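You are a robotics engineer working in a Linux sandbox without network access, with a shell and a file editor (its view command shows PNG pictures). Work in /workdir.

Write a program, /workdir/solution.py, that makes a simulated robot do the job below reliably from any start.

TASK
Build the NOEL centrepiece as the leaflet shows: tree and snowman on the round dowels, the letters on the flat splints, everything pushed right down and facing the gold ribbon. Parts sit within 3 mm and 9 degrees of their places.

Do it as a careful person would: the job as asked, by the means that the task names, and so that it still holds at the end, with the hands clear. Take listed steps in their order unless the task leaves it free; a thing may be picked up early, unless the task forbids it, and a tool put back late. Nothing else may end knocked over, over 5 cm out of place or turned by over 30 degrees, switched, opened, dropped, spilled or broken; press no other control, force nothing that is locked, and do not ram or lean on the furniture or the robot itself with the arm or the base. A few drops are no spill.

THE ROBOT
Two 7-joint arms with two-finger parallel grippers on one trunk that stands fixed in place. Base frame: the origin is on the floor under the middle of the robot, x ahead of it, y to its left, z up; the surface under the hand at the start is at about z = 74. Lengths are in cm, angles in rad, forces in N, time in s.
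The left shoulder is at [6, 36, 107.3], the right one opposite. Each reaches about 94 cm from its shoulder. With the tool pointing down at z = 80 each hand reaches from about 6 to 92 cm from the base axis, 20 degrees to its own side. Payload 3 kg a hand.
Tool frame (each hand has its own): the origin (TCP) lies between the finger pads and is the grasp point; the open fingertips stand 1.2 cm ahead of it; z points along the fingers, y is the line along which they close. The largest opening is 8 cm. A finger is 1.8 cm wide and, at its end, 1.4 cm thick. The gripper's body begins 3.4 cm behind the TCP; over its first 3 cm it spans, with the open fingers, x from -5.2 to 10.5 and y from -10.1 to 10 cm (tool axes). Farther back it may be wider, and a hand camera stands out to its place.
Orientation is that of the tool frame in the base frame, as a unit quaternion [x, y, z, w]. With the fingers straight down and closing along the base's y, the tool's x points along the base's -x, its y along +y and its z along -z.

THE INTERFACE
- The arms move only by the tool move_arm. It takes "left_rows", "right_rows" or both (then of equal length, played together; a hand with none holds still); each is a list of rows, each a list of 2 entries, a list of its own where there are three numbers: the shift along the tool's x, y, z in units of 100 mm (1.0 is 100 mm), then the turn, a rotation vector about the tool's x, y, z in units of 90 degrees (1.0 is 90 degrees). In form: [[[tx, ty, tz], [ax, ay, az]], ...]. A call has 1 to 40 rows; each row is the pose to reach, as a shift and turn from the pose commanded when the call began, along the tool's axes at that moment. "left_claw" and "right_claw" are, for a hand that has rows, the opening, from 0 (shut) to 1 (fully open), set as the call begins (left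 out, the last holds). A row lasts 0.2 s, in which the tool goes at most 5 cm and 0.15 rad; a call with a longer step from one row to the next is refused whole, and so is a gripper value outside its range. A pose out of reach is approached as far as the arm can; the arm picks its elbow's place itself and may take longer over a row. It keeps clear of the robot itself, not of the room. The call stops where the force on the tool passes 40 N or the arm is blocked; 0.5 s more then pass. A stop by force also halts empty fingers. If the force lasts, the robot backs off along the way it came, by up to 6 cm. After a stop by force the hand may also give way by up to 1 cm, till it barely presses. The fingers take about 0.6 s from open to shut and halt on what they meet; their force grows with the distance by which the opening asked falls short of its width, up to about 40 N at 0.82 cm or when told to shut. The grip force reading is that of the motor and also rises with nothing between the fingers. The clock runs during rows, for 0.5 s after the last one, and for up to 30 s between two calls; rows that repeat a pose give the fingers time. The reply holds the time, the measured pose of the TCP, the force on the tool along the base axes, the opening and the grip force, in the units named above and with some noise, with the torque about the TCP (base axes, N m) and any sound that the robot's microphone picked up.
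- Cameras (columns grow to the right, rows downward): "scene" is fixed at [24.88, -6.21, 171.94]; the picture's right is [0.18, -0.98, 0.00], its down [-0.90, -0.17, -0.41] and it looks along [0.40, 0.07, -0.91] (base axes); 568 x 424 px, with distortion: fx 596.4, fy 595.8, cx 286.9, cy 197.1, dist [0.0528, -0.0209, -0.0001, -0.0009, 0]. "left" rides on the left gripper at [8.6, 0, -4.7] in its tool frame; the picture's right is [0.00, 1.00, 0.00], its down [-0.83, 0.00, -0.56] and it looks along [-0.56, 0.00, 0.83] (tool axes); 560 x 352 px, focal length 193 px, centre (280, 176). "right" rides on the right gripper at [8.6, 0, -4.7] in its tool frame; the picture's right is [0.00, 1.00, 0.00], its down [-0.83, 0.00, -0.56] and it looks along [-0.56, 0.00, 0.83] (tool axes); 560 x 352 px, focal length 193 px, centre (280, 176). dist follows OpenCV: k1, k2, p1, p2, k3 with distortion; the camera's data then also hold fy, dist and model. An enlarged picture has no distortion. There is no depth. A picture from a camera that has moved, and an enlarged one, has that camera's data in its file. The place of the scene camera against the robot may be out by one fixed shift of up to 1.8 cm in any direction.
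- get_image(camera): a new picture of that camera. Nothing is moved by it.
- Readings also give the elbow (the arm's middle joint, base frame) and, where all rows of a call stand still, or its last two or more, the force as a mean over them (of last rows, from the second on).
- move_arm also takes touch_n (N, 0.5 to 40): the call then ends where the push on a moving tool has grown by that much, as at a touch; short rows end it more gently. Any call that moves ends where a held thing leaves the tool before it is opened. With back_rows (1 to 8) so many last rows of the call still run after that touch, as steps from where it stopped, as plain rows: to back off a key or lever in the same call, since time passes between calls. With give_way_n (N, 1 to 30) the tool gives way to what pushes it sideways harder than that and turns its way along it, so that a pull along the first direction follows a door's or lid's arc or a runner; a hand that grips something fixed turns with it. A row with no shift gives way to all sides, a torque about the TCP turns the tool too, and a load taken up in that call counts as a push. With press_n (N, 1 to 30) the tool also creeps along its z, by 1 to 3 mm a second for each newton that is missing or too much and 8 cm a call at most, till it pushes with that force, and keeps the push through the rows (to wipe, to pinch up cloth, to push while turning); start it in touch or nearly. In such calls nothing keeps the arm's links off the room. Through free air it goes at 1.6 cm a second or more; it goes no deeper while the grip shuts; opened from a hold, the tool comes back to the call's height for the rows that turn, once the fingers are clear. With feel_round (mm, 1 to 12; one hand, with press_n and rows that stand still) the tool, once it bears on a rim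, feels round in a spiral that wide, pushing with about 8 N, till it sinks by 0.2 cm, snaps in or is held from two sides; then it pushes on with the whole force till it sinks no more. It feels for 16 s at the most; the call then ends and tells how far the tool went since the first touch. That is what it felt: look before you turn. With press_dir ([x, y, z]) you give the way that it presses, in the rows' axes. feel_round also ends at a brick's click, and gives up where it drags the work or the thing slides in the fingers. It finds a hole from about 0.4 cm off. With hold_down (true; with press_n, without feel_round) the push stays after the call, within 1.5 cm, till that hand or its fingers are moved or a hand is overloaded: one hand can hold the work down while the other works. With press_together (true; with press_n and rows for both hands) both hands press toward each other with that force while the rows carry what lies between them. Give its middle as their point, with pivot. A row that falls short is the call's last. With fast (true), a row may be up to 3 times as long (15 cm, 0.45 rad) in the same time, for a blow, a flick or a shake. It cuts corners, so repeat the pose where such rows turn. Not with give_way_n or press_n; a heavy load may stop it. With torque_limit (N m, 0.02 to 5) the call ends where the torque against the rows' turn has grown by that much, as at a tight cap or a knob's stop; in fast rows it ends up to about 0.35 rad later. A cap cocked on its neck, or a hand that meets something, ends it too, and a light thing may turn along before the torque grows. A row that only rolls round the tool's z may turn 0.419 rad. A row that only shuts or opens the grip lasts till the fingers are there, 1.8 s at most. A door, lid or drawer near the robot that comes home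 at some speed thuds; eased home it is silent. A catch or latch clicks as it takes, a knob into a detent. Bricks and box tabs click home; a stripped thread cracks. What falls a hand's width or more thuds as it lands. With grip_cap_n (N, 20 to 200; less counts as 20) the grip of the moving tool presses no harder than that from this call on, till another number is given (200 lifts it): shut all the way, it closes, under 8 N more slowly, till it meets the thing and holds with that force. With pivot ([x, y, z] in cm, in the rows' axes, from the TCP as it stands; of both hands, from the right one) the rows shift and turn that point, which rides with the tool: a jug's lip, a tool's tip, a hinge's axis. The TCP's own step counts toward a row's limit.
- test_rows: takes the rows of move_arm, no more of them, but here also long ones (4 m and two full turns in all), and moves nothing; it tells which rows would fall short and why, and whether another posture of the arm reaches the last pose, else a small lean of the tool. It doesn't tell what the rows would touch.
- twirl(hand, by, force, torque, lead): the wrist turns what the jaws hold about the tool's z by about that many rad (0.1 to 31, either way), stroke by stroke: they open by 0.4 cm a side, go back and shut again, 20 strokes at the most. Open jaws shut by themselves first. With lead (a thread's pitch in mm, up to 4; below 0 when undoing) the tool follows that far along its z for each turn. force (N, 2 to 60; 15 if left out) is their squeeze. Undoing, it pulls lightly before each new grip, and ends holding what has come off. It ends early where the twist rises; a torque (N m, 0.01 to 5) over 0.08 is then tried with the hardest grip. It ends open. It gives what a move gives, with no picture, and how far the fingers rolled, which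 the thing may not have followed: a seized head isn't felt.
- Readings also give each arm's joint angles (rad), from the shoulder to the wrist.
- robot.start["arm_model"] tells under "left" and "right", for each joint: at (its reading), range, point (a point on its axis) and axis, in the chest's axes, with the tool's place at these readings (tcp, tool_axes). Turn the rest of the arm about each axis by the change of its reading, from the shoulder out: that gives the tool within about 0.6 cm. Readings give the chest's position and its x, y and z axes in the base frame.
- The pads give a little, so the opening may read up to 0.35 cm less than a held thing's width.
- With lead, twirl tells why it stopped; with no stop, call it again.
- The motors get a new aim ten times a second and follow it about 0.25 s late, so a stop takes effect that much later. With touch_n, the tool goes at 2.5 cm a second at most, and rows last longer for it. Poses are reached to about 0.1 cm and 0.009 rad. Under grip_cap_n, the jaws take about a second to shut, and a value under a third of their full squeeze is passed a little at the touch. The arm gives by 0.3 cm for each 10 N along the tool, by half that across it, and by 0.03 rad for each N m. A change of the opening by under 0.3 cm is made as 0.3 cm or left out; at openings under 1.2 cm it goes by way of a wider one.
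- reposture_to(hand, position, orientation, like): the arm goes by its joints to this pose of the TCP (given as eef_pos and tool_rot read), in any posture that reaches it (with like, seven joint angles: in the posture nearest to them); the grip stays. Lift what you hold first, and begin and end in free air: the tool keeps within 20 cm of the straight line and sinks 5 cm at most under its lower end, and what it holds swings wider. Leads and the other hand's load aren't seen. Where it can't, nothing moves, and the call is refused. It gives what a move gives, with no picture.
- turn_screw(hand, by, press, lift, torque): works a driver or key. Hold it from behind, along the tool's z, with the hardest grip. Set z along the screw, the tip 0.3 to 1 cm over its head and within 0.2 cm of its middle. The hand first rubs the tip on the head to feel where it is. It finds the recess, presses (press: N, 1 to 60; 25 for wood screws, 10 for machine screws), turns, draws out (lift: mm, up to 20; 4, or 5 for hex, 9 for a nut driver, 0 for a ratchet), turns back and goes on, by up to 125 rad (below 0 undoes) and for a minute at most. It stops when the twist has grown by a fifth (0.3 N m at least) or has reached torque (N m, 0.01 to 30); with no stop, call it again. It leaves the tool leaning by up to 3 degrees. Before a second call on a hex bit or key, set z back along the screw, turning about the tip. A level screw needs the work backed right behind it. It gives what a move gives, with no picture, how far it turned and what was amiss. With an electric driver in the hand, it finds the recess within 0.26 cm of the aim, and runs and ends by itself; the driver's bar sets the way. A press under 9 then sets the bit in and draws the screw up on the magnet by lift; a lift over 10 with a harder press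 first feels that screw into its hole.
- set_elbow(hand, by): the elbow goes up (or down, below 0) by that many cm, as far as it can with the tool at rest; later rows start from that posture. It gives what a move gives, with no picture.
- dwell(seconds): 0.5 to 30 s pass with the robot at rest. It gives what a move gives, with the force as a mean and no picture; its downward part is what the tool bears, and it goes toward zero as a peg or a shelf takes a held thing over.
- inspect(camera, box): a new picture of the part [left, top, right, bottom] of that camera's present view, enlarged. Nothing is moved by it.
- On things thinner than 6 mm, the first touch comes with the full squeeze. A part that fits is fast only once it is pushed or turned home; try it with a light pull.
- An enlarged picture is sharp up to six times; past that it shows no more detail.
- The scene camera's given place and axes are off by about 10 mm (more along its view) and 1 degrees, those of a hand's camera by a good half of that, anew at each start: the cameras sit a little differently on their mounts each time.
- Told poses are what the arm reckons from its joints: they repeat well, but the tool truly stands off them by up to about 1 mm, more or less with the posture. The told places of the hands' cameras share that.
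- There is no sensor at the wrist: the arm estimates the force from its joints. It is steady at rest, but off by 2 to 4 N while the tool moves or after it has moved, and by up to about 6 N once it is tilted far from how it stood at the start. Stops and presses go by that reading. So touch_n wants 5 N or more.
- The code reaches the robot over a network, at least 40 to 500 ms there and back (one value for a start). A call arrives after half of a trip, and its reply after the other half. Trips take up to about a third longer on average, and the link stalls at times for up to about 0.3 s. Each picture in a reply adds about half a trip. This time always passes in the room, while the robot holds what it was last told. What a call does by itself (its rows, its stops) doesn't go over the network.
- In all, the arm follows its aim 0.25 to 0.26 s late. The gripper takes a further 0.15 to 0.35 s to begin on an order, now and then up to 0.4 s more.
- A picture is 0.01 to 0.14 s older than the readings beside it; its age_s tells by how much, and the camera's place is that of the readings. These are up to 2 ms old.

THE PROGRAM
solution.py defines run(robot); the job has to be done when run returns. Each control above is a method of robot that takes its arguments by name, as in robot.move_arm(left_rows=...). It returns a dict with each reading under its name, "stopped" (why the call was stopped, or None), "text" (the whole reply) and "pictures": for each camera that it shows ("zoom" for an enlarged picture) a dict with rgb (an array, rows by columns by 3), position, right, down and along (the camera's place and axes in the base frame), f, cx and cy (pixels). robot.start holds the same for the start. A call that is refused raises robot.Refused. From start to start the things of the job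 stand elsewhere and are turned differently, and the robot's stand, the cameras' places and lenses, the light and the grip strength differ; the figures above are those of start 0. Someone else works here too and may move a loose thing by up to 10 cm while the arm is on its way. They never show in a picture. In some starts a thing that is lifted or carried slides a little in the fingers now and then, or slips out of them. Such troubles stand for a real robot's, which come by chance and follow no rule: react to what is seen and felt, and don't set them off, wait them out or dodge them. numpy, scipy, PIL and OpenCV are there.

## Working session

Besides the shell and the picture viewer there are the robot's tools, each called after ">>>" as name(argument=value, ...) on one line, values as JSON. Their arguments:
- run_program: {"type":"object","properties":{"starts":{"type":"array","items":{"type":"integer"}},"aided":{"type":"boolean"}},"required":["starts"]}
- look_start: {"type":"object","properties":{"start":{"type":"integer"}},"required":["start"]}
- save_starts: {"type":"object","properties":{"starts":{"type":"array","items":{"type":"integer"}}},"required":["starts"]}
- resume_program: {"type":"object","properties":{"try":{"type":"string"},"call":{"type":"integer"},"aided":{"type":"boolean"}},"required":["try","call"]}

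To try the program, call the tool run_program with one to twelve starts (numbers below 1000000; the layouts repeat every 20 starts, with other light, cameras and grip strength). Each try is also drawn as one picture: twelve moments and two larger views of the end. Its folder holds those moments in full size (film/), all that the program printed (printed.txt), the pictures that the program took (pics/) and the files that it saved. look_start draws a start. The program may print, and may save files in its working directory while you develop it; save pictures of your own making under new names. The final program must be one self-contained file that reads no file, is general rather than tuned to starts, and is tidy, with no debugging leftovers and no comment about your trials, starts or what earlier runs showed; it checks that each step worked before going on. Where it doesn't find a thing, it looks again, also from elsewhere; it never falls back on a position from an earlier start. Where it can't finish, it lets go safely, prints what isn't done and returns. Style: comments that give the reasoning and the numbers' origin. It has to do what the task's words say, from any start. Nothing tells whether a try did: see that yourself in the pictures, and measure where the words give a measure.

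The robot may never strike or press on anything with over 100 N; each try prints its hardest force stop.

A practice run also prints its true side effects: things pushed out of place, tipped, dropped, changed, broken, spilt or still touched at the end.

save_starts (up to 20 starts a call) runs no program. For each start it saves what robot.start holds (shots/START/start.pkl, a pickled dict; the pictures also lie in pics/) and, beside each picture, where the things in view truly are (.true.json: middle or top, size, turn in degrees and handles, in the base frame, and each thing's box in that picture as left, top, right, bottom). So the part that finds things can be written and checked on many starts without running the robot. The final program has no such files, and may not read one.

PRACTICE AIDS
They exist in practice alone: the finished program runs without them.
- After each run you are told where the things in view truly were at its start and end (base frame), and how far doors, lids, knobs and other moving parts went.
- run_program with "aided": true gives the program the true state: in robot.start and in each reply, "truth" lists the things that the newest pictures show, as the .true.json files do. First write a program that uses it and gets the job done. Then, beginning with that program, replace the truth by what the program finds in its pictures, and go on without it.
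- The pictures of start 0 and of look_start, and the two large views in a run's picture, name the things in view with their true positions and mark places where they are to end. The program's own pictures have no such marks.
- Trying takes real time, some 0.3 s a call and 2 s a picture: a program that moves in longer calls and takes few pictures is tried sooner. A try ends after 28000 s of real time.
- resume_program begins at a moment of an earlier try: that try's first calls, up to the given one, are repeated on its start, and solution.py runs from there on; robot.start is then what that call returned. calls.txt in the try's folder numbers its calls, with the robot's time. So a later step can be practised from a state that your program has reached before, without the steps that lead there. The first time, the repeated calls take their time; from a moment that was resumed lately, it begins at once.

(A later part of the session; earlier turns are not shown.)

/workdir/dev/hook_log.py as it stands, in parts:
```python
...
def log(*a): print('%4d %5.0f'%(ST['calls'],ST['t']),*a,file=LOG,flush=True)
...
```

```bash
cd /workdir; ls -l --time-style=full-iso runs/035_start*/log.txt runs/035_start*/state_00.pkl; cut -c1-190 runs/035_start21/log.txt | head -90; grep END runs/035*/log.txt
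```

```text
-rw-r--r-- 1 agent agent  6140 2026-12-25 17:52:41.589292278 +0000 runs/035_start21/log.txt
-rw-r--r-- 1 agent agent  4795 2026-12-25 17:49:27.233270617 +0000 runs/035_start21/state_00.pkl
-rw-r--r-- 1 agent agent 33212 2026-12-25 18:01:35.084014236 +0000 runs/035_start22/log.txt
-rw-r--r-- 1 agent agent  4795 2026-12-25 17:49:23.285270428 +0000 runs/035_start22/state_00.pkl
-rw-r--r-- 1 agent agent  4375 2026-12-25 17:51:43.400858450 +0000 runs/035_start23/log.txt
-rw-r--r-- 1 agent agent  4795 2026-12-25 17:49:16.222586278 +0000 runs/035_start23/state_00.pkl
-rw-r--r-- 1 agent agent 31501 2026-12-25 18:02:56.500229295 +0000 runs/035_start25/log.txt
-rw-r--r-- 1 agent agent  4795 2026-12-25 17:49:17.941270173 +0000 runs/035_start25/state_00.pkl
  27    29 calib left [40.86  4.96 77.52]
  74    68 calib right [40.88  5.02 77.67]
 102    95 find: missing [] found  cpu 50
 102    95 == BUILD 0 the tree's dowel
 105   128 PICK the tree's dowel left cost 0.63 w 0.6 open 2.0 at [0.  0.  8.8] from [54.1 33.8 80.2] yaw -45 to [43.4 12.2 75.5] yaw -75 lean [ 0. -0.] rise 0.00 q [-0.51 -0.82  0.21  2.65 
 108   132    refit the tree's dowel True [1] sc 0.94 seen 18 d [0.06 0.   0.  ] r [-0.3 -0.3 -0.3] n1
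 111   137    refit the tree's dowel True [2] sc 0.95 seen 18 d [ 0.03 -0.03  0.  ] r [-0.2 -0.1 -0.4] n1
 114   141    close 0.00 True 0.53 21.7
 115   141    hand w 0.53 N 21.7 rel [-0.02  0.03  0.  ] [-0.2 -0.6  0.1] [3] sc 0.91 seen 12 n 1 z 83.80 F [0.  0.7 1.6]
 118   145    hand w 0.53 N 22.0 rel [-0.01  0.03  0.02] [0.1 0.9 0. ] [4] sc 0.93 seen 17 n 1 z 87.71 F [-0.8 -0.5  0.4]
 124   150    sight [-0.   -0.01  0.  ] 
 126   151    hand w 0.53 N 21.3 rel [-0.01  0.03  0.02] [0.1 0.8 0.4] [5] sc 0.97 seen 17 n 1 z 90.72 F [-1.  -0.7  0.7]
 128   153    hand w 0.53 N 21.5 rel [-0.03  0.03  0.03] [0.1 0.8 0.6] [6] sc 0.93 seen 17 n 1 z 87.93 F [-0.1 -1.   2.3]
 131   157    hand w 0.53 N 21.6 rel [-0.05  0.03 -0.01] [-0.2 -2.3  0.2] [7] sc 0.97 seen 16 n 3 z 86.13 F [ 0.5 -0.6  1.6]
 131   157    sink 0.55 False foot [ 0.2  -0.52  0.  ]
 138   162    sight [ 0.03 -0.    0.  ] 
 140   164    hand w 0.53 N 22.1 rel [-0.03  0.03  0.01] [-0.1 -0.6  0.3] [8] sc 0.96 seen 17 n 1 z 90.70 F [-0.4 -0.6  0.5]
 142   166    hand w 0.53 N 22.2 rel [-0.05  0.04  0.  ] [-0.1 -1.4  0.4] [9] sc 0.96 seen 17 n 1 z 87.94 F [ 1.7 -1.4  1. ]
 145   169    hand w 0.53 N 22.3 rel [-0.07  0.04 -0.02] [-0.2 -3.3  0.3] [10] sc 0.97 seen 16 n 3 z 86.29 F [-0.3 -0.8  3.1]
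 145   169    sink 0.55 False foot [ 0.06 -0.37  0.16]
 152   175    sight [0.01 0.01 0.  ] 
 154   176    hand w 0.53 N 21.9 rel [-0.03  0.03  0.01] [-0.1 -0.5  0.3] [11] sc 0.96 seen 17 n 1 z 90.67 F [-0.7 -1.9  0. ]
 156   178    hand w 0.53 N 22.1 rel [-0.05  0.04  0.  ] [-0.1 -1.2  0.4] [12] sc 0.96 seen 17 n 1 z 87.90 F [-0.7 -0.4  0. ]
 159   182    hand w 0.53 N 22.5 rel [-0.07  0.04 -0.02] [-0.2 -3.1  0.3] [13] sc 0.97 seen 16 n 3 z 86.27 F [-0.1  0.4  5. ]
 159   182    sink 0.55 False foot [ 0.11 -0.33  0.15]
 166   187    sight [ 0.03 -0.    0.  ] 
 168   189    hand w 0.53 N 21.8 rel [-0.03  0.03  0.  ] [-0.1 -0.4  0.3] [14] sc 0.94 seen 17 n 1 z 90.66 F [ 0.4 -1.6 -1.2]
 170   191    hand w 0.53 N 22.2 rel [-0.04  0.03  0.03] [0.1 1.2 0.9] [15] sc 0.94 seen 17 n 1 z 87.97 F [-0.6 -0.9  0.6]
 173   195    hand w 0.53 N 22.0 rel [-0.07  0.04 -0.01] [-0.5 -2.2  0.4] [16] sc 0.97 seen 16 n 3 z 86.23 F [ 0.5 -0.8  3.3]
 173   195    sink 0.55 False foot [ 0.24 -0.52  0.11]
 180   200    sight [-0.03  0.02  0.  ] 
 182   202    hand w 0.53 N 21.7 rel [-0.04  0.03  0.01] [-0.1 -0.4  0.5] [17] sc 0.96 seen 17 n 1 z 90.74 F [-0.1 -0.9  0.5]
 184   204    hand w 0.53 N 21.8 rel [-0.05  0.03  0.03] [0.  0.9 1.1] [18] sc 0.94 seen 17 n 1 z 87.88 F [-0.4 -2.7  1.3]
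 187   207    hand w 0.53 N 22.0 rel [-0.07  0.04 -0.02] [-0.  -1.9  0.6] [19] sc 0.97 seen 16 n 3 z 86.24 F [ 0.4 -1.6  3.3]
 187   207    sink 0.55 False foot [ 0.14 -0.43  0.13]
 194   213    sight [-0.02  0.01  0.  ] 
 196   214    hand w 0.53 N 22.2 rel [-0.03  0.03  0.01] [0.1 1.7 0.8] [20] sc 0.95 seen 17 n 1 z 90.71 F [ 0.2 -1.7  0.6]
 198   217    hand w 0.53 N 21.9 rel [-0.06  0.03  0.02] [0.1 1.8 1.3] [21] sc 0.93 seen 17 n 1 z 87.93 F [-0.5 -0.7 -0.2]
 201   220    hand w 0.53 N 21.7 rel [-0.08  0.04 -0.01] [-0.3 -0.9  1. ] [22] sc 0.97 seen 16 n 3 z 86.24 F [ 2.  -1.   1.9]
 201   220    sink 0.55 False foot [ 0.18 -0.33  0.12]
 202   222   MISHAP insert it won't go on
 204   224    hand w 0.53 N 21.7 rel [-0.04  0.03  0.01] [0.  1.9 1.2] [23] sc 0.96 seen 17 n 1 z 90.67 F [ 0.3 -0.2  0.2]
 207   226    hand w 0.53 N 22.0 rel [ 0.    0.02 -0.  ] [0.1 1.9 0.6] [24] sc 0.93 seen 17 n 1 z 88.13 F [-0.5 -2.6  1.1]
 209   230    let go w 0.53 21.9 F [-0.6 -1.4  1.2] foot [ 0.    0.02 -0.02]
 215   237 PICK the tree's dowel left cost 0.53 w 0.6 open 2.0 at [0.  0.  8.8] from [42.9 34.  80.2] yaw -45 to [43.4 12.2 75.5] yaw -75 lean [ 0. -0.] rise 0.00 q [-0.45 -0.11  0.54  2.83 
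 218   240    refit the tree's dowel False [25] sc 0.00 seen 23 d [0. 0. 0.] r [0. 0. 0.] n1
 218   240   MISHAP pick something has been moved
 218   240   MISHAP pick something has been moved
 244   260 find: missing ["the tree's dowel"] found [] cpu 0
 271   283 find: missing ["the tree's dowel"] found [] cpu 0
 298   306 find: missing ["the tree's dowel"] found [] cpu 0
 325   329 find: missing ["the tree's dowel"] found [] cpu 0
 351   351 find: missing ["the tree's dowel"] found [] cpu 0
 377   373 find: missing ["the tree's dowel"] found [] cpu 0
 398   391    test right row 6: joint 2, 7 at its end (1 is at the shoulder); short by 0.2 cm and 0.768 rad; another posture of the arm
 398   391 find: missing ["the tree's dowel"] found [] cpu 0
 419   408    test left  row 6: joint 2, 7 at its end (1 is at the shoulder); short by 0.2 cm and 1.065 rad; another posture of the arm
 419   408 find: missing ["the tree's dowel"] found [] cpu 0
 420   408    test left  row 6: joint 2, 7 at its end (1 is at the shoulder); short by 0.4 cm and 0.646 rad; another posture of the arm
 438   422 find: missing ["the tree's dowel"] found [] cpu 0
 439   422    test left  row 7: joint 2, 7 at its end (1 is at the shoulder); short by 0.4 cm and 0.628 rad; another posture of the arm
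 458   437 find: missing ["the tree's dowel"] found [] cpu 0
 461   441    test right row 7: joint 2, 7 at its end (1 is at the shoulder); short by 0.4 cm and 0.244 rad; another posture of the arm
 479   453 find: missing ["the tree's dowel"] found [] cpu 0
 482   457    test left  row 7: joint 7 at its end (1 is at the shoulder); short by 0.7 cm and 0.541 rad; another posture of the arm re
 500   470 find: missing ["the tree's dowel"] found [] cpu 0
 502   474 END cpu 61 real 330 {'move_arm': (144, 124), 'get_image': (4, 2), 'test_rows': (99, 18), 'inspect': (251, 83), 'dwell': (4, 2)}
runs/035_start21/log.txt: 502   474 END cpu 61 real 330 {'move_arm': (144, 124), 'get_image': (4, 2), 'test_rows': (99, 18), 'inspect': (251, 83), 'dwell': (4, 2)}
runs/035_start22/log.txt:1300  1334 END cpu 103 real 864 {'move_arm': (474, 452), 'get_image': (18, 7), 'test_rows': (185, 31), 'inspect': (447, 134), 'dwell': (175, 97), 'reposture_to': (1, 1)}
runs/035_start23/log.txt: 421   385 END cpu 51 real 272 {'move_arm': (106, 93), 'get_image': (3, 1), 'test_rows': (89, 16), 'inspect': (218, 66), 'dwell': (4, 2), 'reposture_to': (1, 1)}
runs/035_start25/log.txt:1247  1428 END cpu 201 real 946 {'move_arm': (405, 387), 'get_image': (18, 8), 'test_rows': (204, 63), 'inspect': (458, 154), 'dwell': (161, 92), 'reposture_to': (1, 1)}
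```

```bash
cd /workdir; cut -c1-200 runs/035_start23/log.txt | head -30; ls runs/035_start23/ov | head -30
```

```text
  27    27 calib left [60.81  4.97 77.63]
  74    66 calib right [60.94  5.08 77.66]
  98    81 find: missing [] found  cpu 43
  98    81 == BUILD 0 the tree's dowel
 101   115 PICK the tree's dowel left cost 1.01 w 0.6 open 2.0 at [0.  0.  8.8] from [74.  33.8 80.2] yaw -45 to [63.4 12.2 75.5] yaw -60 lean [ 0. -0.] rise 0.00 q [-0.22 -0.8  -0.04  2.65 -0.03  1.2
 104   119    refit the tree's dowel True [1] sc 0.87 seen 18 d [ 0.06 -0.01  0.01] r [-0.2 -0.2 -0.1] n1
 107   124    refit the tree's dowel True [2] sc 0.91 seen 17 d [ 0.03 -0.07 -0.01] r [-0.3 -0.2 -0.7] n1
 110   129    close 0.00 True 0.53 22.3
 111   129    hand w 0.53 N 22.3 rel [-0.02 -0.02  0.04] [-0.1 -0.6  0.1] [3] sc 0.86 seen 12 n 1 z 83.92 F [-0.5  0.4 -0.2]
 114   132    hand w 0.53 N 22.6 rel [-0.   -0.02  0.05] [0.  0.8 0. ] [4] sc 0.87 seen 17 n 1 z 87.84 F [ 0.  -0.4 -1.9]
 120   137    sight [-0.06 -0.02  0.  ] 
 122   139    hand w 0.53 N 23.1 rel [-0.02 -0.02  0.06] [-0.1  0.8  0.1] [5] sc 0.92 seen 17 n 1 z 90.83 F [-1.1 -0.6 -2.2]
 124   141    hand w 0.53 N 22.6 rel [-0.04 -0.02  0.07] [-0.1  0.9  0.2] [6] sc 0.93 seen 17 n 1 z 87.98 F [-1.   0.8 -0.9]
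 127   144    hand w 0.53 N 22.7 rel [-0.08 -0.02  0.03] [-0.1 -2.4  0.1] [7] sc 0.96 seen 15 n 3 z 86.24 F [-1.  -0.5 -0.8]
 127   144    sink 0.55 False foot [ 0.3  -0.49  0.02]
 134   150    sight [-0.08 -0.01  0.  ] 
 136   151    hand w 0.53 N 22.0 rel [-0.04 -0.02  0.04] [-0.1 -0.8  0.1] [8] sc 0.91 seen 17 n 1 z 90.78 F [-2.8 -0.2 -1.5]
 138   153    hand w 0.53 N 22.5 rel [-0.06 -0.02  0.04] [-0.1 -1.5  0.2] [9] sc 0.95 seen 17 n 1 z 87.91 F [-1.5  0.7 -0.6]
 141   157    hand w 0.53 N 22.3 rel [-0.08 -0.02  0.03] [-0.2 -2.8  0.1] [10] sc 0.97 seen 16 n 3 z 86.39 F [-0.9 -0.4  1.6]
 141   157    sink 0.55 True foot [ 0.18 -0.05  0.16]
 142   159    STOP row 6 (left hand): the force on the tool changed by as much as was asked [] [63.49, 12.15, 86.2] [-0.6, -0.8, 4.0]
 142   159    let go w 0.53 22.9 F [-0.6 -0.8  4. ] foot [ 0.32 -0.2   1.51]
 152   170   examine the tree's dowel  [11] sc 0.05 seen 40
 152   170   MISHAP examine it is not on its seat
 152   170   MISHAP insert it is not on its seat
 179   191 find: missing ["the tree's dowel"] found [] cpu 0
 180   191    test left  row 6: joint 7 at its end (1 is at the shoulder); short by 1.2 cm and 2.007 rad; another posture of the arm re
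 199   206 find: missing ["the tree's dowel"] found [] cpu 0
 226   228 find: missing ["the tree's dowel"] found [] cpu 0
 253   250 find: missing ["the tree's dowel"] found [] cpu 0
001_refit_tree_dowel.jpg
001_refit_tree_dowel.pkl
002_refit_tree_dowel.jpg
002_refit_tree_dowel.pkl
003_hand_tree_dowel.jpg
003_hand_tree_dowel.pkl
004_hand_tree_dowel.jpg
004_hand_tree_dowel.pkl
005_hand_tree_dowel.jpg
005_hand_tree_dowel.pkl
006_hand_tree_dowel.jpg
006_hand_tree_dowel.pkl
007_hand_tree_dowel.jpg
007_hand_tree_dowel.pkl
008_hand_tree_dowel.jpg
008_hand_tree_dowel.pkl
009_hand_tree_dowel.jpg
009_hand_tree_dowel.pkl
010_hand_tree_dowel.jpg
010_hand_tree_dowel.pkl
011_exam_tree_dowel.jpg
011_exam_tree_dowel.pkl
012_find.pkl
013_find.pkl
014_find.pkl
015_find.pkl
016_find.pkl
017_find.pkl
018_find.pkl
019_find.pkl
```

```bash
cd /workdir; grep -v "   test" runs/035_start22/log.txt | cut -c1-170 | sed -n 1,400p | grep -v "refit.*True" | awk '{$2=""; print}' | sed 's/ seen [0-9]* / /; s/ F \[.*//' | head -220
```

```text
27  calib left [45.93 -9.95 77.6 ]
78  calib right [ 45.89 -10.05 77.7 ]
102  find: missing [] found cpu 49
102  == BUILD 0 the tree's dowel
105  PICK the tree's dowel left cost 0.84 w 0.6 open 2.0 at [0. 0. 8.8] from [59.1 18.9 80.3] yaw -59 to [48.4 -2.8 75.6] yaw -90 lean [ 0. -0.] rise 0.00 q [-0.4
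115  close 0.00 True 0.54 21.6
116  hand w 0.54 N 21.6 rel [0.01 0.01 0.03] [-0.3 -1.3 0.1] [3] sc 0.88 n 1 z 83.94
119  hand w 0.54 N 21.2 rel [0.05 0.01 0.06] [-0.1 0.9 0. ] [4] sc 0.93 n 1 z 87.87
125  sight [0.05 0.07 0. ]
127  hand w 0.54 N 21.2 rel [0.01 0.02 0.07] [ 0. 1. -0.1] [5] sc 0.97 n 1 z 90.80
129  hand w 0.54 N 21.1 rel [-0. 0.02 0.07] [ 0. 0.9 -0.2] [6] sc 0.96 n 1 z 88.03
132  hand w 0.54 N 21.4 rel [0.01 0.02 0.04] [ 0. -1.8 -0. ] [7] sc 0.99 n 3 z 86.24
132  sink 0.55 False foot [ 0.01 -0.41 0. ]
139  sight [0.07 0.12 0. ]
141  hand w 0.54 N 21.1 rel [0.01 0.02 0.07] [ 0.1 0.9 -0.1] [8] sc 0.97 n 1 z 90.73
143  hand w 0.54 N 22.0 rel [-0. 0.02 0.08] [ 0. 0.9 -0.2] [9] sc 0.97 n 1 z 88.10
146  hand w 0.54 N 21.4 rel [-0.01 0.02 0.05] [-0.2 -1.4 -0.1] [10] sc 0.99 n 3 z 86.33
146  sink 0.55 False foot [-0.03 -0.44 0.08]
153  sight [0.04 0.12 0. ]
155  hand w 0.54 N 21.6 rel [0.01 0.02 0.07] [ 0. 0.8 -0.1] [11] sc 0.97 n 1 z 90.73
157  hand w 0.54 N 21.1 rel [0.01 0.02 0.07] [ 0. 0.9 -0.1] [12] sc 0.97 n 1 z 88.09
160  hand w 0.54 N 21.1 rel [0. 0.02 0.04] [ 0.2 -1.7 -0. ] [13] sc 0.99 n 3 z 86.39
160  sink 0.55 False foot [-0.09 -0.41 0.15]
167  sight [0.04 0.1 0. ]
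169  hand w 0.54 N 20.9 rel [0.01 0.02 0.07] [ 0.1 0.8 -0.1] [14] sc 0.97 n 1 z 90.80
171  hand w 0.54 N 21.3 rel [-0. 0.02 0.07] [ 0.1 0.8 -0.2] [15] sc 0.97 n 1 z 88.07
174  hand w 0.54 N 21.4 rel [-0. 0.02 0.04] [-0.5 -1.5 -0.2] [16] sc 0.99 n 3 z 86.35
174  sink 0.55 False foot [ 0.09 -0.38 0.11]
181  sight [0.01 0.12 0. ]
183  hand w 0.54 N 20.9 rel [0.01 0.02 0.07] [-0. 0.7 -0.1] [17] sc 0.97 n 1 z 90.84
185  hand w 0.54 N 21.3 rel [0. 0.02 0.07] [ 0. 0.7 -0.2] [18] sc 0.96 n 1 z 88.04
188  hand w 0.54 N 21.6 rel [-0.01 0.02 0.04] [-0.2 -1.9 -0. ] [19] sc 0.99 n 3 z 86.34
188  sink 0.55 False foot [-0.06 -0.47 0.11]
195  sight [0.01 0.11 0. ]
197  hand w 0.54 N 21.5 rel [-0.02 0.02 0.08] [ 0. 0.2 -0.2] [20] sc 0.96 n 1 z 90.72
199  hand w 0.54 N 21.5 rel [-0.05 0.02 0.09] [ 0. 0.5 -0.4] [21] sc 0.96 n 1 z 88.12
202  hand w 0.54 N 21.5 rel [-0.06 0.02 0.07] [-0.2 -1.4 -0.3] [22] sc 0.99 n 3 z 86.43
202  sink 0.55 True foot [-0.02 -0.27 0.16]
203  let go w 0.54 21.4
213  examine the tree's dowel (array([-0.05, 0.15, -0.03]), 'yaw -30.6 tilt 1.7') [23] sc 0.96 seen 37
213  == BUILD 1 the snowman's dowel
214  PICK the snowman's dowel left cost 0.96 w 0.6 open 2.0 at [0. 0. 8.8] from [59.2 15. 80.3] yaw -60 to [ 48.4 -17.2 75.6] yaw -90 lean [ 0. -0.] rise 0.00 q
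223  close 0.00 True 0.54 22.2
224  hand w 0.54 N 22.2 rel [0.04 0.01 0.09] [0.2 0.4 0. ] [26] sc 0.87 n 1 z 84.00
227  hand w 0.54 N 22.0 rel [0.03 0. 0.08] [ 0. -0.4 -0. ] [27] sc 0.92 n 1 z 87.97
233  sight [-0. -0. 0.]
235  hand w 0.54 N 21.4 rel [0.03 0.01 0.08] [-0. -0.4 0. ] [28] sc 0.96 n 1 z 90.78
237  hand w 0.54 N 21.7 rel [0.02 0.01 0.08] [ 0. -0.4 -0.1] [29] sc 0.95 n 1 z 88.02
240  hand w 0.54 N 22.1 rel [-0.02 0.02 0.06] [-0.1 -3.4 -0.1] [30] sc 0.95 n 3 z 86.36
240  sink 0.55 False foot [ 0.03 -0.56 0.11]
247  sight [-0. -0. 0.]
249  hand w 0.54 N 22.6 rel [0.03 0.01 0.06] [-0.1 -1.9 -0. ] [31] sc 0.94 n 1 z 90.83
251  hand w 0.54 N 21.9 rel [0.01 0.01 0.07] [-0. -1.4 -0.1] [32] sc 0.95 n 1 z 88.06
254  hand w 0.54 N 22.0 rel [-0.03 0.02 0.05] [-0.1 -3.9 -0.2] [33] sc 0.96 n 3 z 86.28
254  sink 0.55 False foot [ 0.02 -0.5 0.04]
261  sight [-0. 0.07 0. ]
263  hand w 0.54 N 22.7 rel [0.03 0.01 0.06] [-0.1 -2.2 -0.2] [34] sc 0.94 n 1 z 90.78
265  hand w 0.54 N 22.3 rel [0.03 0.01 0.07] [ 0. -0.8 -0.3] [35] sc 0.95 n 1 z 87.97
268  hand w 0.54 N 22.0 rel [0.01 0.01 0.04] [ 0. -3.9 -0.1] [36] sc 0.97 n 3 z 86.33
268  sink 0.55 False foot [-0.09 -0.54 0.1 ]
275  sight [0.02 0.07 0. ]
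277  hand w 0.54 N 22.0 rel [0.06 0.01 0.07] [ 0. -0.7 -0.2] [37] sc 0.95 n 1 z 90.82
279  hand w 0.54 N 22.1 rel [0.04 0.01 0.08] [ 0. -0.7 -0.2] [38] sc 0.95 n 1 z 88.05
282  hand w 0.54 N 21.9 rel [0. 0.01 0.04] [-0.2 -4.2 -0.2] [39] sc 0.96 n 3 z 86.27
282  sink 0.55 False foot [ 0.11 -0.59 0.05]
289  sight [-0. 0.06 0. ]
291  hand w 0.54 N 22.3 rel [0.06 0.01 0.05] [-0.1 -2.4 -0.2] [40] sc 0.95 n 1 z 90.76
293  hand w 0.54 N 22.6 rel [0.05 0.01 0.06] [ 0. -1.5 -0.3] [41] sc 0.95 n 1 z 87.96
296  hand w 0.54 N 22.1 rel [0.04 0.01 0.02] [ 0.1 -3.6 -0.1] [42] sc 0.97 n 3 z 86.38
296  sink 0.55 False foot [-0.07 -0.38 0.16]
303  sight [0.01 0.06 0. ]
305  hand w 0.54 N 22.2 rel [0.08 0.01 0.06] [-0. -0.5 -0.2] [43] sc 0.95 n 1 z 90.74
307  hand w 0.54 N 22.1 rel [0.07 0.01 0.06] [ 0. -0.4 -0.3] [44] sc 0.94 n 1 z 88.04
310  hand w 0.54 N 21.9 rel [0.05 0.01 0.03] [-0.2 -2.6 -0.3] [45] sc 0.96 n 3 z 86.31
310  sink 0.55 False foot [ 0.02 -0.41 0.09]
311  MISHAP insert it won't go on
313  hand w 0.54 N 21.7 rel [0.1 0.01 0.04] [-0.1 -0.6 -0.3] [46] sc 0.94 n 1 z 90.85
316  hand w 0.54 N 22.3 rel [0.17 0.01 0.02] [-0. 0.7 -0.2] [47] sc 0.97 n 1 z 88.17
318  let go w 0.54 21.5
326  PICK the snowman's dowel right cost 0.80 w 0.6 open 2.0 at [0. 0. 8.8] from [59.9 -5. 80.3] yaw 75 to [ 48.4 -17.2 75.6] yaw 75 lean [ 0. -0.] rise 0.00 q
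336  close 0.00 True 0.54 22.1
337  hand w 0.54 N 22.1 rel [ 0.05 0. -0.12] [ 0. -0.7 0.1] [50] sc 0.93 n 1 z 83.92
340  hand w 0.54 N 22.2 rel [ 0.07 0. -0.13] [ 0.1 -0.6 0.1] [51] sc 0.94 n 1 z 86.97
346  sight [-0.03 -0.06 0. ]
348  hand w 0.54 N 21.7 rel [-0.03 0.01 -0.09] [ 0. -0.7 -0.1] [52] sc 0.97 n 1 z 90.63
350  hand w 0.54 N 22.4 rel [-0.04 0.01 -0.09] [ 0. -0.7 -0.1] [53] sc 0.97 n 1 z 87.92
353  hand w 0.54 N 22.2 rel [-0.05 0.01 -0.11] [-0. -3.1 -0.1] [54] sc 0.97 n 3 z 86.17
353  sink 0.55 False foot [0.14 0.43 0.09]
360  sight [-0.01 -0.01 0. ]
362  hand w 0.54 N 21.8 rel [-0.04 0.01 -0.09] [ 0.1 -0.6 -0.1] [55] sc 0.98 n 1 z 90.63
364  hand w 0.54 N 22.1 rel [-0.08 0.01 -0.07] [ 0.1 -0.4 -0.2] [56] sc 0.98 n 1 z 87.86
367  hand w 0.54 N 22.3 rel [-0.09 0.01 -0.1 ] [-0. -3.1 -0.2] [57] sc 0.97 n 3 z 86.14
367  sink 0.55 False foot [0.15 0.42 0.05]
374  sight [ 0. -0. 0.]
376  hand w 0.54 N 21.6 rel [-0.07 0.01 -0.08] [ 0.1 -0.4 -0.2] [58] sc 0.99 n 1 z 90.66
378  hand w 0.54 N 22.2 rel [-0.1 0.01 -0.07] [ 0.1 -0.3 -0.2] [59] sc 0.98 n 1 z 87.87
381  hand w 0.54 N 22.6 rel [-0.11 0.01 -0.09] [-0.1 -2.7 -0.3] [60] sc 0.97 n 3 z 86.15
381  sink 0.55 False foot [0.06 0.35 0.04]
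388  sight [0.02 0.01 0. ]
390  hand w 0.54 N 22.1 rel [-0.09 0.01 -0.07] [ 0.1 -0.3 -0.3] [61] sc 0.99 n 1 z 90.66
392  hand w 0.54 N 22.4 rel [-0.11 0.01 -0.06] [ 0.1 -0.2 -0.4] [62] sc 0.98 n 1 z 87.93
395  hand w 0.54 N 21.6 rel [-0.12 0.01 -0.09] [ 0.2 -2.4 -0.3] [63] sc 0.98 n 3 z 86.05
395  sink 0.55 False foot [ 0.12 0.36 -0.06]
402  sight [-0.06 0.01 0. ]
404  hand w 0.54 N 22.4 rel [-0.11 0.01 -0.07] [ 0.1 -0.2 -0.3] [64] sc 0.98 n 1 z 90.73
406  hand w 0.54 N 22.3 rel [-0.13 0.01 -0.06] [ 0.1 -0.2 -0.4] [65] sc 0.97 n 1 z 87.85
409  hand w 0.54 N 22.0 rel [-0.13 0.01 -0.08] [ 0.1 -2. -0.4] [66] sc 0.98 n 3 z 86.12
409  sink 0.55 True foot [0.11 0.25 0.01]
410  let go w 0.54 22.0
420  examine the snowman's dowel (array([-0.1 , -0.01, 0.12]), 'yaw -45.4 tilt 0.1') [67] sc 0.95 seen 37
420  == BUILD 2 the largest tier
423  PICK the largest tier left cost 1.25 w 5.6 open 7.0 at [0. 0. 1.2] from [50.8 9. 75.8] yaw -75 to [48.4 -2.8 77.7] yaw -90 lean [ 0. -0.] rise 4.25 q [-0.5
435  close 4.75 False 4.81 3.0
436  hand w 4.81 N 3.0 rel [-0.04 0.02 0.08] [ 0.4 0.3 -0.4] [70] sc 0.91 n 1 z 76.43
446  close 4.75 True 4.78 3.2
447  hand w 4.78 N 3.2 rel [-0.04 0.02 0.07] [ 0.5 0.3 -0.9] [72] sc 0.90 n 1 z 76.43
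450  hand w 4.78 N 2.8 rel [-0.05 0.02 0.08] [ 0.5 0.3 -0.8] [73] sc 0.91 n 1 z 79.47
456  sight [-0.03 0.1 -0.02] [74] sc 0.98 d [ 0.02 -0.06 0.01] r [ 1.6 0.4 -0. ] n1
458  hand w 4.78 N 3.2 rel [-0.06 0.03 0.09] [ 0.5 0.3 -0.7] [75] sc 0.91 n 1 z 92.02
460  hand w 4.78 N 3.0 rel [-0.06 0.03 0.08] [ 0.4 0.3 -0.9] [76] sc 0.92 n 1 z 89.20
463  hand w 4.78 N 2.8 rel [-0.06 0.02 0.09] [ 0.2 0.2 -0.9] [77] sc 0.91 n 3 z 87.58
463  sink 0.55 True foot [ 0.03 -0.06 0.11]
464  STOP row 10 (left hand): the held thing left the tool [] [48.38, -2.65, 85.18] [0.7, 1.6, -0.2]
467  let go w 4.7 0.1
477  examine the largest tier (array([-0. , 0.13, -0. ]), 'yaw -56.4 tilt 0.1') [78] sc 0.89 seen 37
477  == BUILD 3 the large tier
478  PICK the large tier left cost 1.01 w 4.6 open 6.0 at [0. 0. 1.2] from [50.8 17. 75.8] yaw -75 to [48.4 -2.8 79.7] yaw -90 lean [ 0. -0.] rise 2.26 q [ 0.34
490  close 3.75 True 3.78 3.5
491  hand w 3.78 N 3.5 rel [-0.04 0.01 -0.09] [-0.5 0.6 -0.2] [81] sc 0.94 n 1 z 76.33
494  hand w 3.78 N 3.9 rel [-0.06 0.01 -0.08] [-0.5 0.4 -0.4] [82] sc 0.93 n 1 z 79.38
500  sight [ 0.03 0.09 -0.03] [83] sc 0.98 d [ 0.07 -0. -0.01] r [ 0. -0. -0.3] n1
502  hand w 3.78 N 3.8 rel [-0.07 0.01 -0.08] [-0.3 0.4 -0.3] [84] sc 0.91 n 1 z 91.94
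504  hand w 3.78 N 3.9 rel [-0.06 0.01 -0.09] [-0.5 0.4 -0.3] [85] sc 0.92 n 1 z 89.09
507  hand w 3.81 N 4.2 rel [-0.07 0.03 -0.08] [ 0.2 0.5 -0.1] [86] sc 0.87 n 3 z 87.44
507  sink 0.55 True foot [-0.08 -0.06 0.15]
508  let go w 4.37 29.8
518  examine the large tier (array([0.01, 0.14, 0.02]), 'yaw -57.0 tilt 0.2') [87] sc 0.83 seen 42
518  == BUILD 4 the small tier
521  PICK the small tier right cost 0.94 w 3.6 open 5.0 at [0. 0. 1.2] from [34. 22.7 75.7] yaw 132 to [48.4 -2.8 81.7] yaw 90 lean [ 0. -0.] rise 0.25 q [-0.18
533  close 2.75 False 2.86 5.1
534  hand w 2.86 N 5.1 rel [ 0.03 0.01 -0.13] [0.3 1. 0.2] [90] sc 0.92 n 1 z 76.38
544  close 2.75 False 2.89 4.7
545  hand w 2.89 N 4.7 rel [ 0.04 0.02 -0.1 ] [0.6 1.3 0.4] [92] sc 0.91 n 1 z 76.40
555  close 2.75 False 2.89 4.6
556  hand w 2.89 N 4.6 rel [ 0.05 0.03 -0.14] [ 1.4 1.2 -0.5] [94] sc 0.91 n 1 z 76.40
562  STOP row 4 (right hand): the held thing left the tool [] [34.04, 22.74, 76.36] [-0.9, -0.1, 0.8]
567  close 2.75 False 2.83 5.5
568  hand w 2.83 N 5.5 rel [-0.01 0.02 -0.09] [0.4 0.8 0.6] [96] sc 0.92 n 1 z 76.40
578  close 2.75 False 2.86 5.4
579  hand w 2.86 N 5.4 rel [-0.19 0.08 -0.33] [ 1.6 -2.6 0.2] [98] sc 0.65 n 46 z 76.40
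582  hand w 2.86 N 5.3 rel [-0.18 0.11 -0.34] [ 3. -3.4 -0.2] [99] sc 0.70 n 46 z 79.38
588  sight [-0.07 0.05 0.08] [100] sc 0.96 d [-0.1 -0.04 0.11] r [-0. -0. -0.5] n1
590  hand w 2.86 N 5.4 rel [ 0.01 0.1 -0.44] [4.5 0.5 0.1] [101] sc 0.73 n 7 z 91.67
592  hand w 2.86 N 5.4 rel [-0.19 0.11 -0.33] [ 3.4 -3.1 -0.1] [102] sc 0.72 n 46 z 88.76
595  hand w 2.86 N 5.7 rel [-0.02 0.11 -0.44] [ 4.5 -0.3 0.3] [103] sc 0.74 n 3 z 87.27
595  sink 0.55 True foot [-0.06 -0.16 0.23]
596  let go w 3.62 37.4
606  examine the small tier (array([ 0.06, -0.04, 0.16]), 'yaw 133.3 tilt 0.2') [104] sc 0.85 seen 32
606  == BUILD 5 the smallest tier
609  PICK the smallest tier left cost 0.96 w 2.6 open 4.0 at [0. 0. 1.2] from [42.8 8.8 75.8] yaw -75 to [48.4 -2.8 83.7] yaw -90 lean [ 0. -0.] rise 0.00 q [-0.
618  close 0.00 True 1.54 16.6
619  hand w 1.54 N 16.6 rel [0.19 0.03 0.01] [ 0.2 0.2 -0. ] [107] sc 0.92 n 1 z 76.38
622  hand w 1.54 N 17.0 rel [0.19 0.03 0.01] [ 0.1 0.7 -0. ] [108] sc 0.92 n 1 z 79.38
628  sight [ 0.11 -0.02 0.02] [109] sc 0.97 d [ 0.11 -0.04 -0.06] r [ 0.3 0.7 -0.2] n1
630  hand w 1.54 N 17.3 rel [0.18 0.03 0.02] [ 0.1 0.2 -0. ] [110] sc 0.93 n 1 z 91.94
632  hand w 1.54 N 16.5 rel [0.18 0.03 0.02] [ 0.1 0.3 -0.1] [111] sc 0.93 n 1 z 89.24
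635  hand w 1.54 N 16.7 rel [0.18 0.03 0.02] [ 0.1 0.3 -0.1] [112] sc 0.92 n 3 z 87.63
635  sink 0.55 True foot [ 0.05 -0.06 0.19]
636  let go w 2.43 22.6
646  examine the smallest tier (array([0.1 , 0.16, 0.02]), 'yaw -14.5 tilt 0.3') [113] sc 0.85 seen 25
646  == BUILD 6 the star
647  PICK the star left cost 0.90 w 1.0 open 2.4 at [0. 0. 3.2] from [59.2 7. 77.1] yaw -90 to [48.4 -2.8 85.7] yaw -90 lean [ 0. -0.] rise 0.00 q [ 0.67 0.29
656  close 0.00 True 0.97 25.7
657  hand w 0.97 N 25.7 rel [0.06 0.01 0. ] [-0.3 -0. 0. ] [116] sc 0.86 n 1 z 78.35
660  hand w 0.97 N 26.2 rel [0.06 0.01 0. ] [-0.3 -0.1 0.1] [117] sc 0.82 n 1 z 81.32
666  sight [ 0.08 0.09 -0.04] [118] sc 0.92 d [-0.03 0.08 -0.06] r [-0.3 -0. 0. ] n1
668  hand w 0.97 N 25.7 rel [0.04 0.01 0.02] [-0.3 0.2 0.1] [119] sc 0.85 n 1 z 93.96
670  hand w 0.97 N 26.3 rel [0.04 0.01 0.01] [-0.2 0.1 -0. ] [120] sc 0.83 n 1 z 91.12
673  hand w 0.97 N 26.5 rel [0.05 0.01 0.01] [-0.2 0.3 0. ] [121] sc 0.76 n 3 z 89.32
673  sink 0.55 True foot [-0.02 -0.11 -0.06]
674  let go w 0.97 26.0
684  examine the star (array([ 0.04, 0.04, -0. ]), 'yaw -179.9 tilt 0.1') [122] sc 0.90 seen 49
684  == BUILD 7 the body
687  PICK the body right cost 1.20 w 5.0 open 6.4 at [0. 0. 2.2] from [ 57.5 -28. 77.2] yaw -76 to [ 48.4 -17.2 77.7] yaw 0 lean [ 0. -12.] rise 3.32 q [ 0.14
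694  STOP row 4 (right hand): the held thing left the tool [] [57.52, -27.88, 77.45] [-1.0, -1.4, 0.6]
699  close 4.00 True 3.86 2.8
700  hand w 3.86 N 2.8 rel [-0.01 0.01 0.05] [-0.1 -1.2 -0.1] [125] sc 0.76 n 1 z 77.50
703  hand w 3.89 N 4.2 rel [0.02 0.01 0.18] [-0.1 -1.3 -0.1] [126] sc 0.87 n 1 z 80.49
709  sight [-0.1 0.02 0.13] [127] sc 0.97 d [0.01 0.03 0.02] r [ 0. -0.1 0.2] n1
711  hand w 3.83 N 1.5 rel [ 0.22 -0.01 0.1 ] [ 0. -2.4 -0.5] [128] sc 0.77 n 1 z 93.04
713  hand w 3.83 N 2.2 rel [0.05 0. 0.32] [-0.1 -0.8 -0.3] [129] sc 0.77 n 1 z 90.49
716  hand w 3.89 N 4.3 rel [0.01 0.01 0.32] [-0. -1.2 -0.4] [130] sc 0.74 n 3 z 88.98
716  sink 0.55 True foot [ 0.12 -0.07 0.08]
720  let go w 4.67 0.1
730  examine the body (array([-0.07, 0.01, 0.12]), 'yaw -0.7 tilt 0.3') [131] sc 0.80 seen 50
730  == BUILD 8 the head
731  planned in 15
731  PICK the N right cost 0.76 w 2.0 open 3.4 at [0. 0. 5.3] from [ 52.6 -44.2 77.9] yaw 139 to [ 56.6 -45.3 74.9] yaw 45 lean [ 0. -0.] rise 0.00 q [ 0.28 -0.
743  close 1.75 True 1.65 3.0
744  hand w 1.65 N 3.0 rel [ 0. 0.01 -0.02] [ 0. -0. 0.1] [134] sc 0.99 n 1 z 80.51
747  hand w 1.62 N 2.8 rel [0.04 0. 0.01] [-0. 0.3 0.2] [135] sc 0.99 n 1 z 83.51
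749  hand w 1.65 N 2.8 rel [0.04 0. 0.1 ] [ 0.1 0.6 -0.3] [136] sc 0.99 n 1 z 81.94
751  let go w 1.7 5.7
756  PICK the head right cost 0.91 w 3.9 open 5.3 at [0. 0. 1.8] from [ 44.6 -39.7 76.6] yaw 78 to [ 48.4 -17.2 82.2] yaw 0 lean [ 0. -12.] rise 0.00 q [ 0.26
763  STOP row 4 (right hand): the held thing left the tool [] [44.75, -39.23, 76.99] [-1.1, 1.3, 0.7]
768  close 2.90 True 2.89 2.4
769  hand w 2.89 N 2.4 rel [-0.57 0.02 0.18] [ 0. -1.4 0. ] [139] sc 0.63 n 46 z 77.07
780  close 2.90 False 3.0 5.1
781  hand w 3.0 N 5.1 rel [-0.52 0.02 0.28] [ 0. -2.4 -0.1] [141] sc 0.75 n 12 z 77.08
792  close 2.90 False 3.02 5.1
793  hand w 3.02 N 5.1 rel [0.01 0. 0.11] [-0. -0.2 0.1] [143] sc 0.80 n 1 z 77.09
803  close 2.90 False 3.02 4.6
804  hand w 3.02 N 4.6 rel [0.04 0. 0.11] [-0. -0.1 0.1] [145] sc 0.77 n 1 z 77.10
814  close 2.90 False 2.97 2.6
815  hand w 2.97 N 2.6 rel [-0.76 0.02 0.38] [-0.4 -3.8 -7.7] [147] sc 0.73 n 13 z 77.10
818  hand w 2.97 N 2.7 rel [-0.3 0.02 0.2 ] [-0.9 -1.1 -8.4] [148] sc 0.85 n 1 z 82.66
824  sight [-0.1 -0.01 0.13] [149] sc 0.98 d [ 0. -0.03 -0. ] r [-0. 0. -0.3] n1
826  hand w 2.97 N 2.6 rel [-0.22 0.01 0.16] [-1.2 -0.8 -8.5] [150] sc 0.83 n 1 z 92.62
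828  hand w 2.97 N 2.4 rel [-0.21 0.01 0.15] [-1.2 -0.7 -8.5] [151] sc 0.77 n 1 z 89.94
831  hand w 2.97 N 2.3 rel [-0.24 0.01 0.11] [-1.3 -0.9 -7.6] [152] sc 0.80 n 3 z 88.28
```

```bash
cd /workdir; cat dev/mont.py; cd runs/035_start23/ov; python3 -c "
import cv2,numpy as np,glob
ims=[cv2.imread(glob.glob('%03d_*.jpg'%k)[0]) for k in (4,5,6,7,8,9,10)]
print([i.shape for i in ims])
ims=[cv2.resize(i[:, 220:340],None,fx=2,fy=2,interpolation=cv2.INTER_CUBIC) for i in ims]
cv2.imwrite('/tmp/m.png',np.hstack(ims))"
```

```text
import sys
from PIL import Image, ImageDraw
def mont(files,out,cols=2,scale=1.0,rot=False,label=True):
    ims=[Image.open(f).convert('RGB') for f in files]
    W=max(i.width for i in ims); H=max(i.height for i in ims)
    W=int(W*scale);H=int(H*scale)
    rows=(len(ims)+cols-1)//cols
    m=Image.new('RGB',(W*cols,H*rows))
    for k,i in enumerate(ims):
        if rot: i=i.rotate(180)
        i=i.resize((int(i.width*scale),int(i.height*scale)),Image.LANCZOS)
        if label: ImageDraw.Draw(i).text((3,3),files[k].split('/')[-1][:-4],fill=(255,255,0))
        m.paste(i,((k%cols)*W,(k//cols)*H))
    m.save(out)
if __name__=='__main__':
    a=sys.argv[1:]; cols=2; scale=1.0; rot=False; out='/tmp/m.png'
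    while a[0].startswith('-'):
        o=a.pop(0)
        if o=='-c': cols=int(a.pop(0))
        if o=='-s': scale=float(a.pop(0))
        if o=='-r': rot=True
        if o=='-o': out=a.pop(0)
    mont(a,out,cols,scale,rot)
[(352, 560, 3), (352, 560, 3), (352, 560, 3), (352, 560, 3), (352, 560, 3), (352, 560, 3), (352, 560, 3)]
```

View /tmp/m.png

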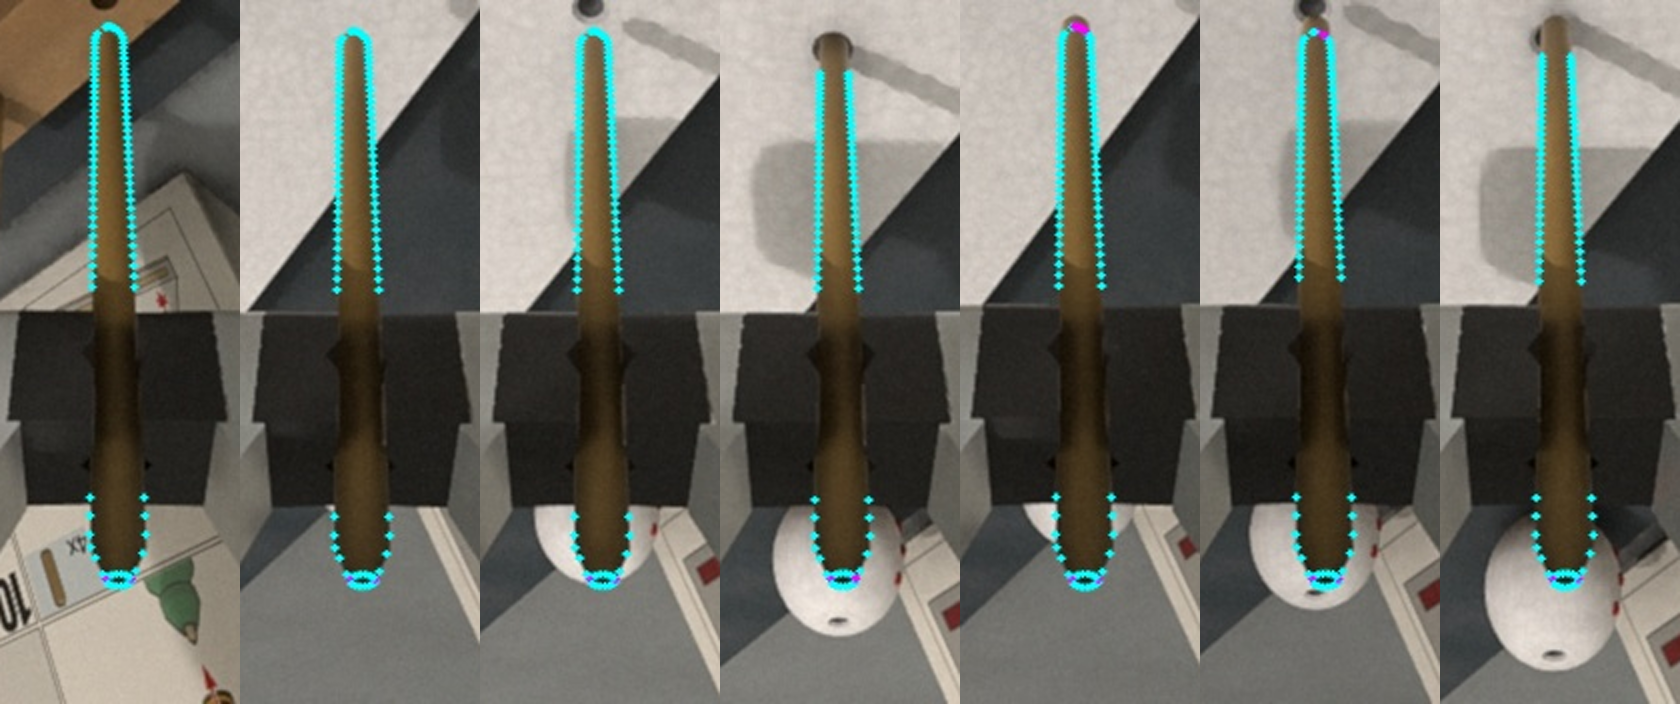

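```bash
cd /workdir; cat > dev/lg.sh <<'E'
#!/bin/bash
# compact log view: lg.sh RUN from to
grep -v "   test" /workdir/runs/$1/log.txt | awk -v a=${2:-0} -v b=${3:-99999} '$1>=a && $1<=b {$2=""; print}' | grep -v "refit.*True" | sed 's/ seen [0-9]* / /; s/ F \[.*//; s/ q \[.*//; s/ \+/ /g; s/\[ /[/g' | cut -c1-180
E
chmod +x dev/lg.sh; dev/lg.sh 035_start22 831 | grep -v "^[0-9]* hand.* n 1 z"
```

```text
831 hand w 2.97 N 2.3 rel [-0.24 0.01 0.11] [-1.3 -0.9 -7.6] [152] sc 0.80 n 3 z 88.28
831 sink 0.55 True foot [0. -0.07 0.13]
835 let go w 3.59 1.7
845 examine the head (array([-0. , 0.04, 0.09]), 'yaw -8.2 tilt 0.3') [153] sc 0.87 seen 45
845 MISHAP examine it is turned
845 MISHAP insert it is turned
848 ADJUST the head right cost 0.69 w 3.9 open 5.3 at [0. 0. 1.7] from [47.9 -17.1 84. ] yaw -8 to [48.4 -17.2 82.2] yaw 0 lean [0. -0.] rise 0.00
862 close 3.55 True 3.56 1.3
863 let go w 3.54 1.2
873 examine the head (array([-0.03, 0.04, 0.11]), 'yaw 0.9 tilt 1.0') [155] sc 0.89 seen 46
873 == BUILD 9 the hat
875 PICK the hat right cost 1.12 w 2.2 open 3.6 at [0. 0. 1.4] from [62. -39.2 75.9] yaw 30 to [48.4 -17.2 85.7] yaw 165 lean [-3. -12.] rise 0.00
884 close 0.00 True 1.35 18.6
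894 sight [-0.08 0.02 0.08] [160] sc 0.90 d [-0. 0.02 -0.05] r [-0.1 0.2 0. ] n1
901 hand w 1.35 N 18.6 rel [-0.06 0.05 0.04] [-0. -1.1 -0.3] [163] sc 0.72 n 3 z 87.86
901 sink 0.55 True foot [0.04 -0.03 0.14]
902 let go w 2.16 23.2
913 examine the hat (array([-0.05, -0.04, 0.09]), 'yaw 132.3 tilt 0.8') [164] sc 0.83 seen 42
913 == BUILD 10 the O's splint
914 PICK the O's splint right cost 1.10 w 0.3 open 1.7 at [0. 0. 3.] from [39.3 14. 76.4] yaw 90 to [42.2 -7.4 75.6] yaw 90 lean [12. 0.] rise 0.35
924 close 0.00 True 0.24 21.9
928 hand w 0.24 N 21.4 rel [0.06 -0. -0.57] [0.3 1.8 1.1] [168] sc 0.74 n 4 z 82.30
934 sight [-0.08 0.03 0. ]
941 hand w 0.24 N 20.9 rel [0.06 0.01 -0.57] [0.2 1.8 0.6] [171] sc 0.85 n 3 z 79.93
941 sink 0.55 True foot [-0.04 0.08 0.07]
942 let go w 0.24 22.0
952 examine the O's splint (array([-0.07, 0.07, 0.16]), 'yaw -0.2 tilt 0.1') [172] sc 0.95 seen 9
952 == BUILD 11 the N's splint
955 PICK the N's splint left cost 1.73 w 0.3 open 1.7 at [0. 0. 3.] from [39.3 16.6 76.4] yaw -90 to [42.2 0.6 75.6] yaw -90 lean [-24. -0.] rise 0.48
964 close 0.00 True 0.24 22.2
965 hand w 0.24 N 22.2 rel [0.57 -0. -0.68] [0. 0. -0.] [175] sc 0.75 n 9 z 78.00
973 close 0.00 True 0.24 22.2
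974 hand w 0.24 N 22.2 rel [0.63 -0.01 -0.59] [-0. 0.1 -0.1] [177] sc 0.66 n 46 z 78.04
982 close 0.00 True 0.24 22.4
983 hand w 0.24 N 22.4 rel [0.53 -0.03 -1.22] [0. 11.4 -0.3] [179] sc 0.52 n 46 z 78.02
986 hand w 0.24 N 21.5 rel [0.73 0. -0.52] [0.5 9.6 -0.1] [180] sc 0.85 n 3 z 81.87
992 sight [0. 0.18 0. ]
999 hand w 0.24 N 21.9 rel [0.71 0.01 -0.55] [1. 9.7 -1.1] [183] sc 0.91 n 3 z 80.31
999 sink 0.55 True foot [0.05 0.04 0.02]
1000 let go w 0.24 22.4
1010 examine the N's splint (array([0.02, 0.09, -0.01]), 'yaw -0.1 tilt 0.7') [184] sc 0.65 seen 8
1010 == BUILD 12 the E's splint
1013 untwist left [-0.09 -0.81 -0.14 2.65 -0.11 1.3 -0.16]
1014 PICK the E's splint left cost 1.48 w 0.3 open 1.7 at [0. 0. 3.] from [39.3 19.2 76.4] yaw -90 to [42.2 -13.5 75.6] yaw -90 lean [-24. -0.] rise 0.58
1023 close 0.00 True 0.0 0.0
1029 hand w 0.0 N 0.1 n 0 z 78.18
1029 MISHAP in_hand it is not in the hand
1029 MISHAP pick it is not in the hand
1029 MISHAP pick it is not in the hand
1061 find: missing ["the E's splint"] found [] cpu 0
1081 find: missing ["the E's splint"] found [] cpu 0
1108 find: missing ["the E's splint"] found [] cpu 0
1128 find: missing ["the E's splint"] found [] cpu 0
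1149 find: missing ["the E's splint"] found [] cpu 0
1169 find: missing ["the E's splint"] found [] cpu 0
1195 find: missing ["the E's splint"] found [] cpu 0
1210 find: missing ["the E's splint"] found [] cpu 0
1231 find: missing ["the E's splint"] found [] cpu 0
1251 find: missing ["the E's splint"] found [] cpu 0
1278 find: missing ["the E's splint"] found [] cpu 0
1298 find: missing ["the E's splint"] found [] cpu 0
1300 END cpu 103 real 864 {'move_arm': (474, 452), 'get_image': (18, 7), 'test_rows': (185, 31), 'inspect': (447, 134), 'dwell': (175, 97), 'reposture_to': (1, 1)}
```

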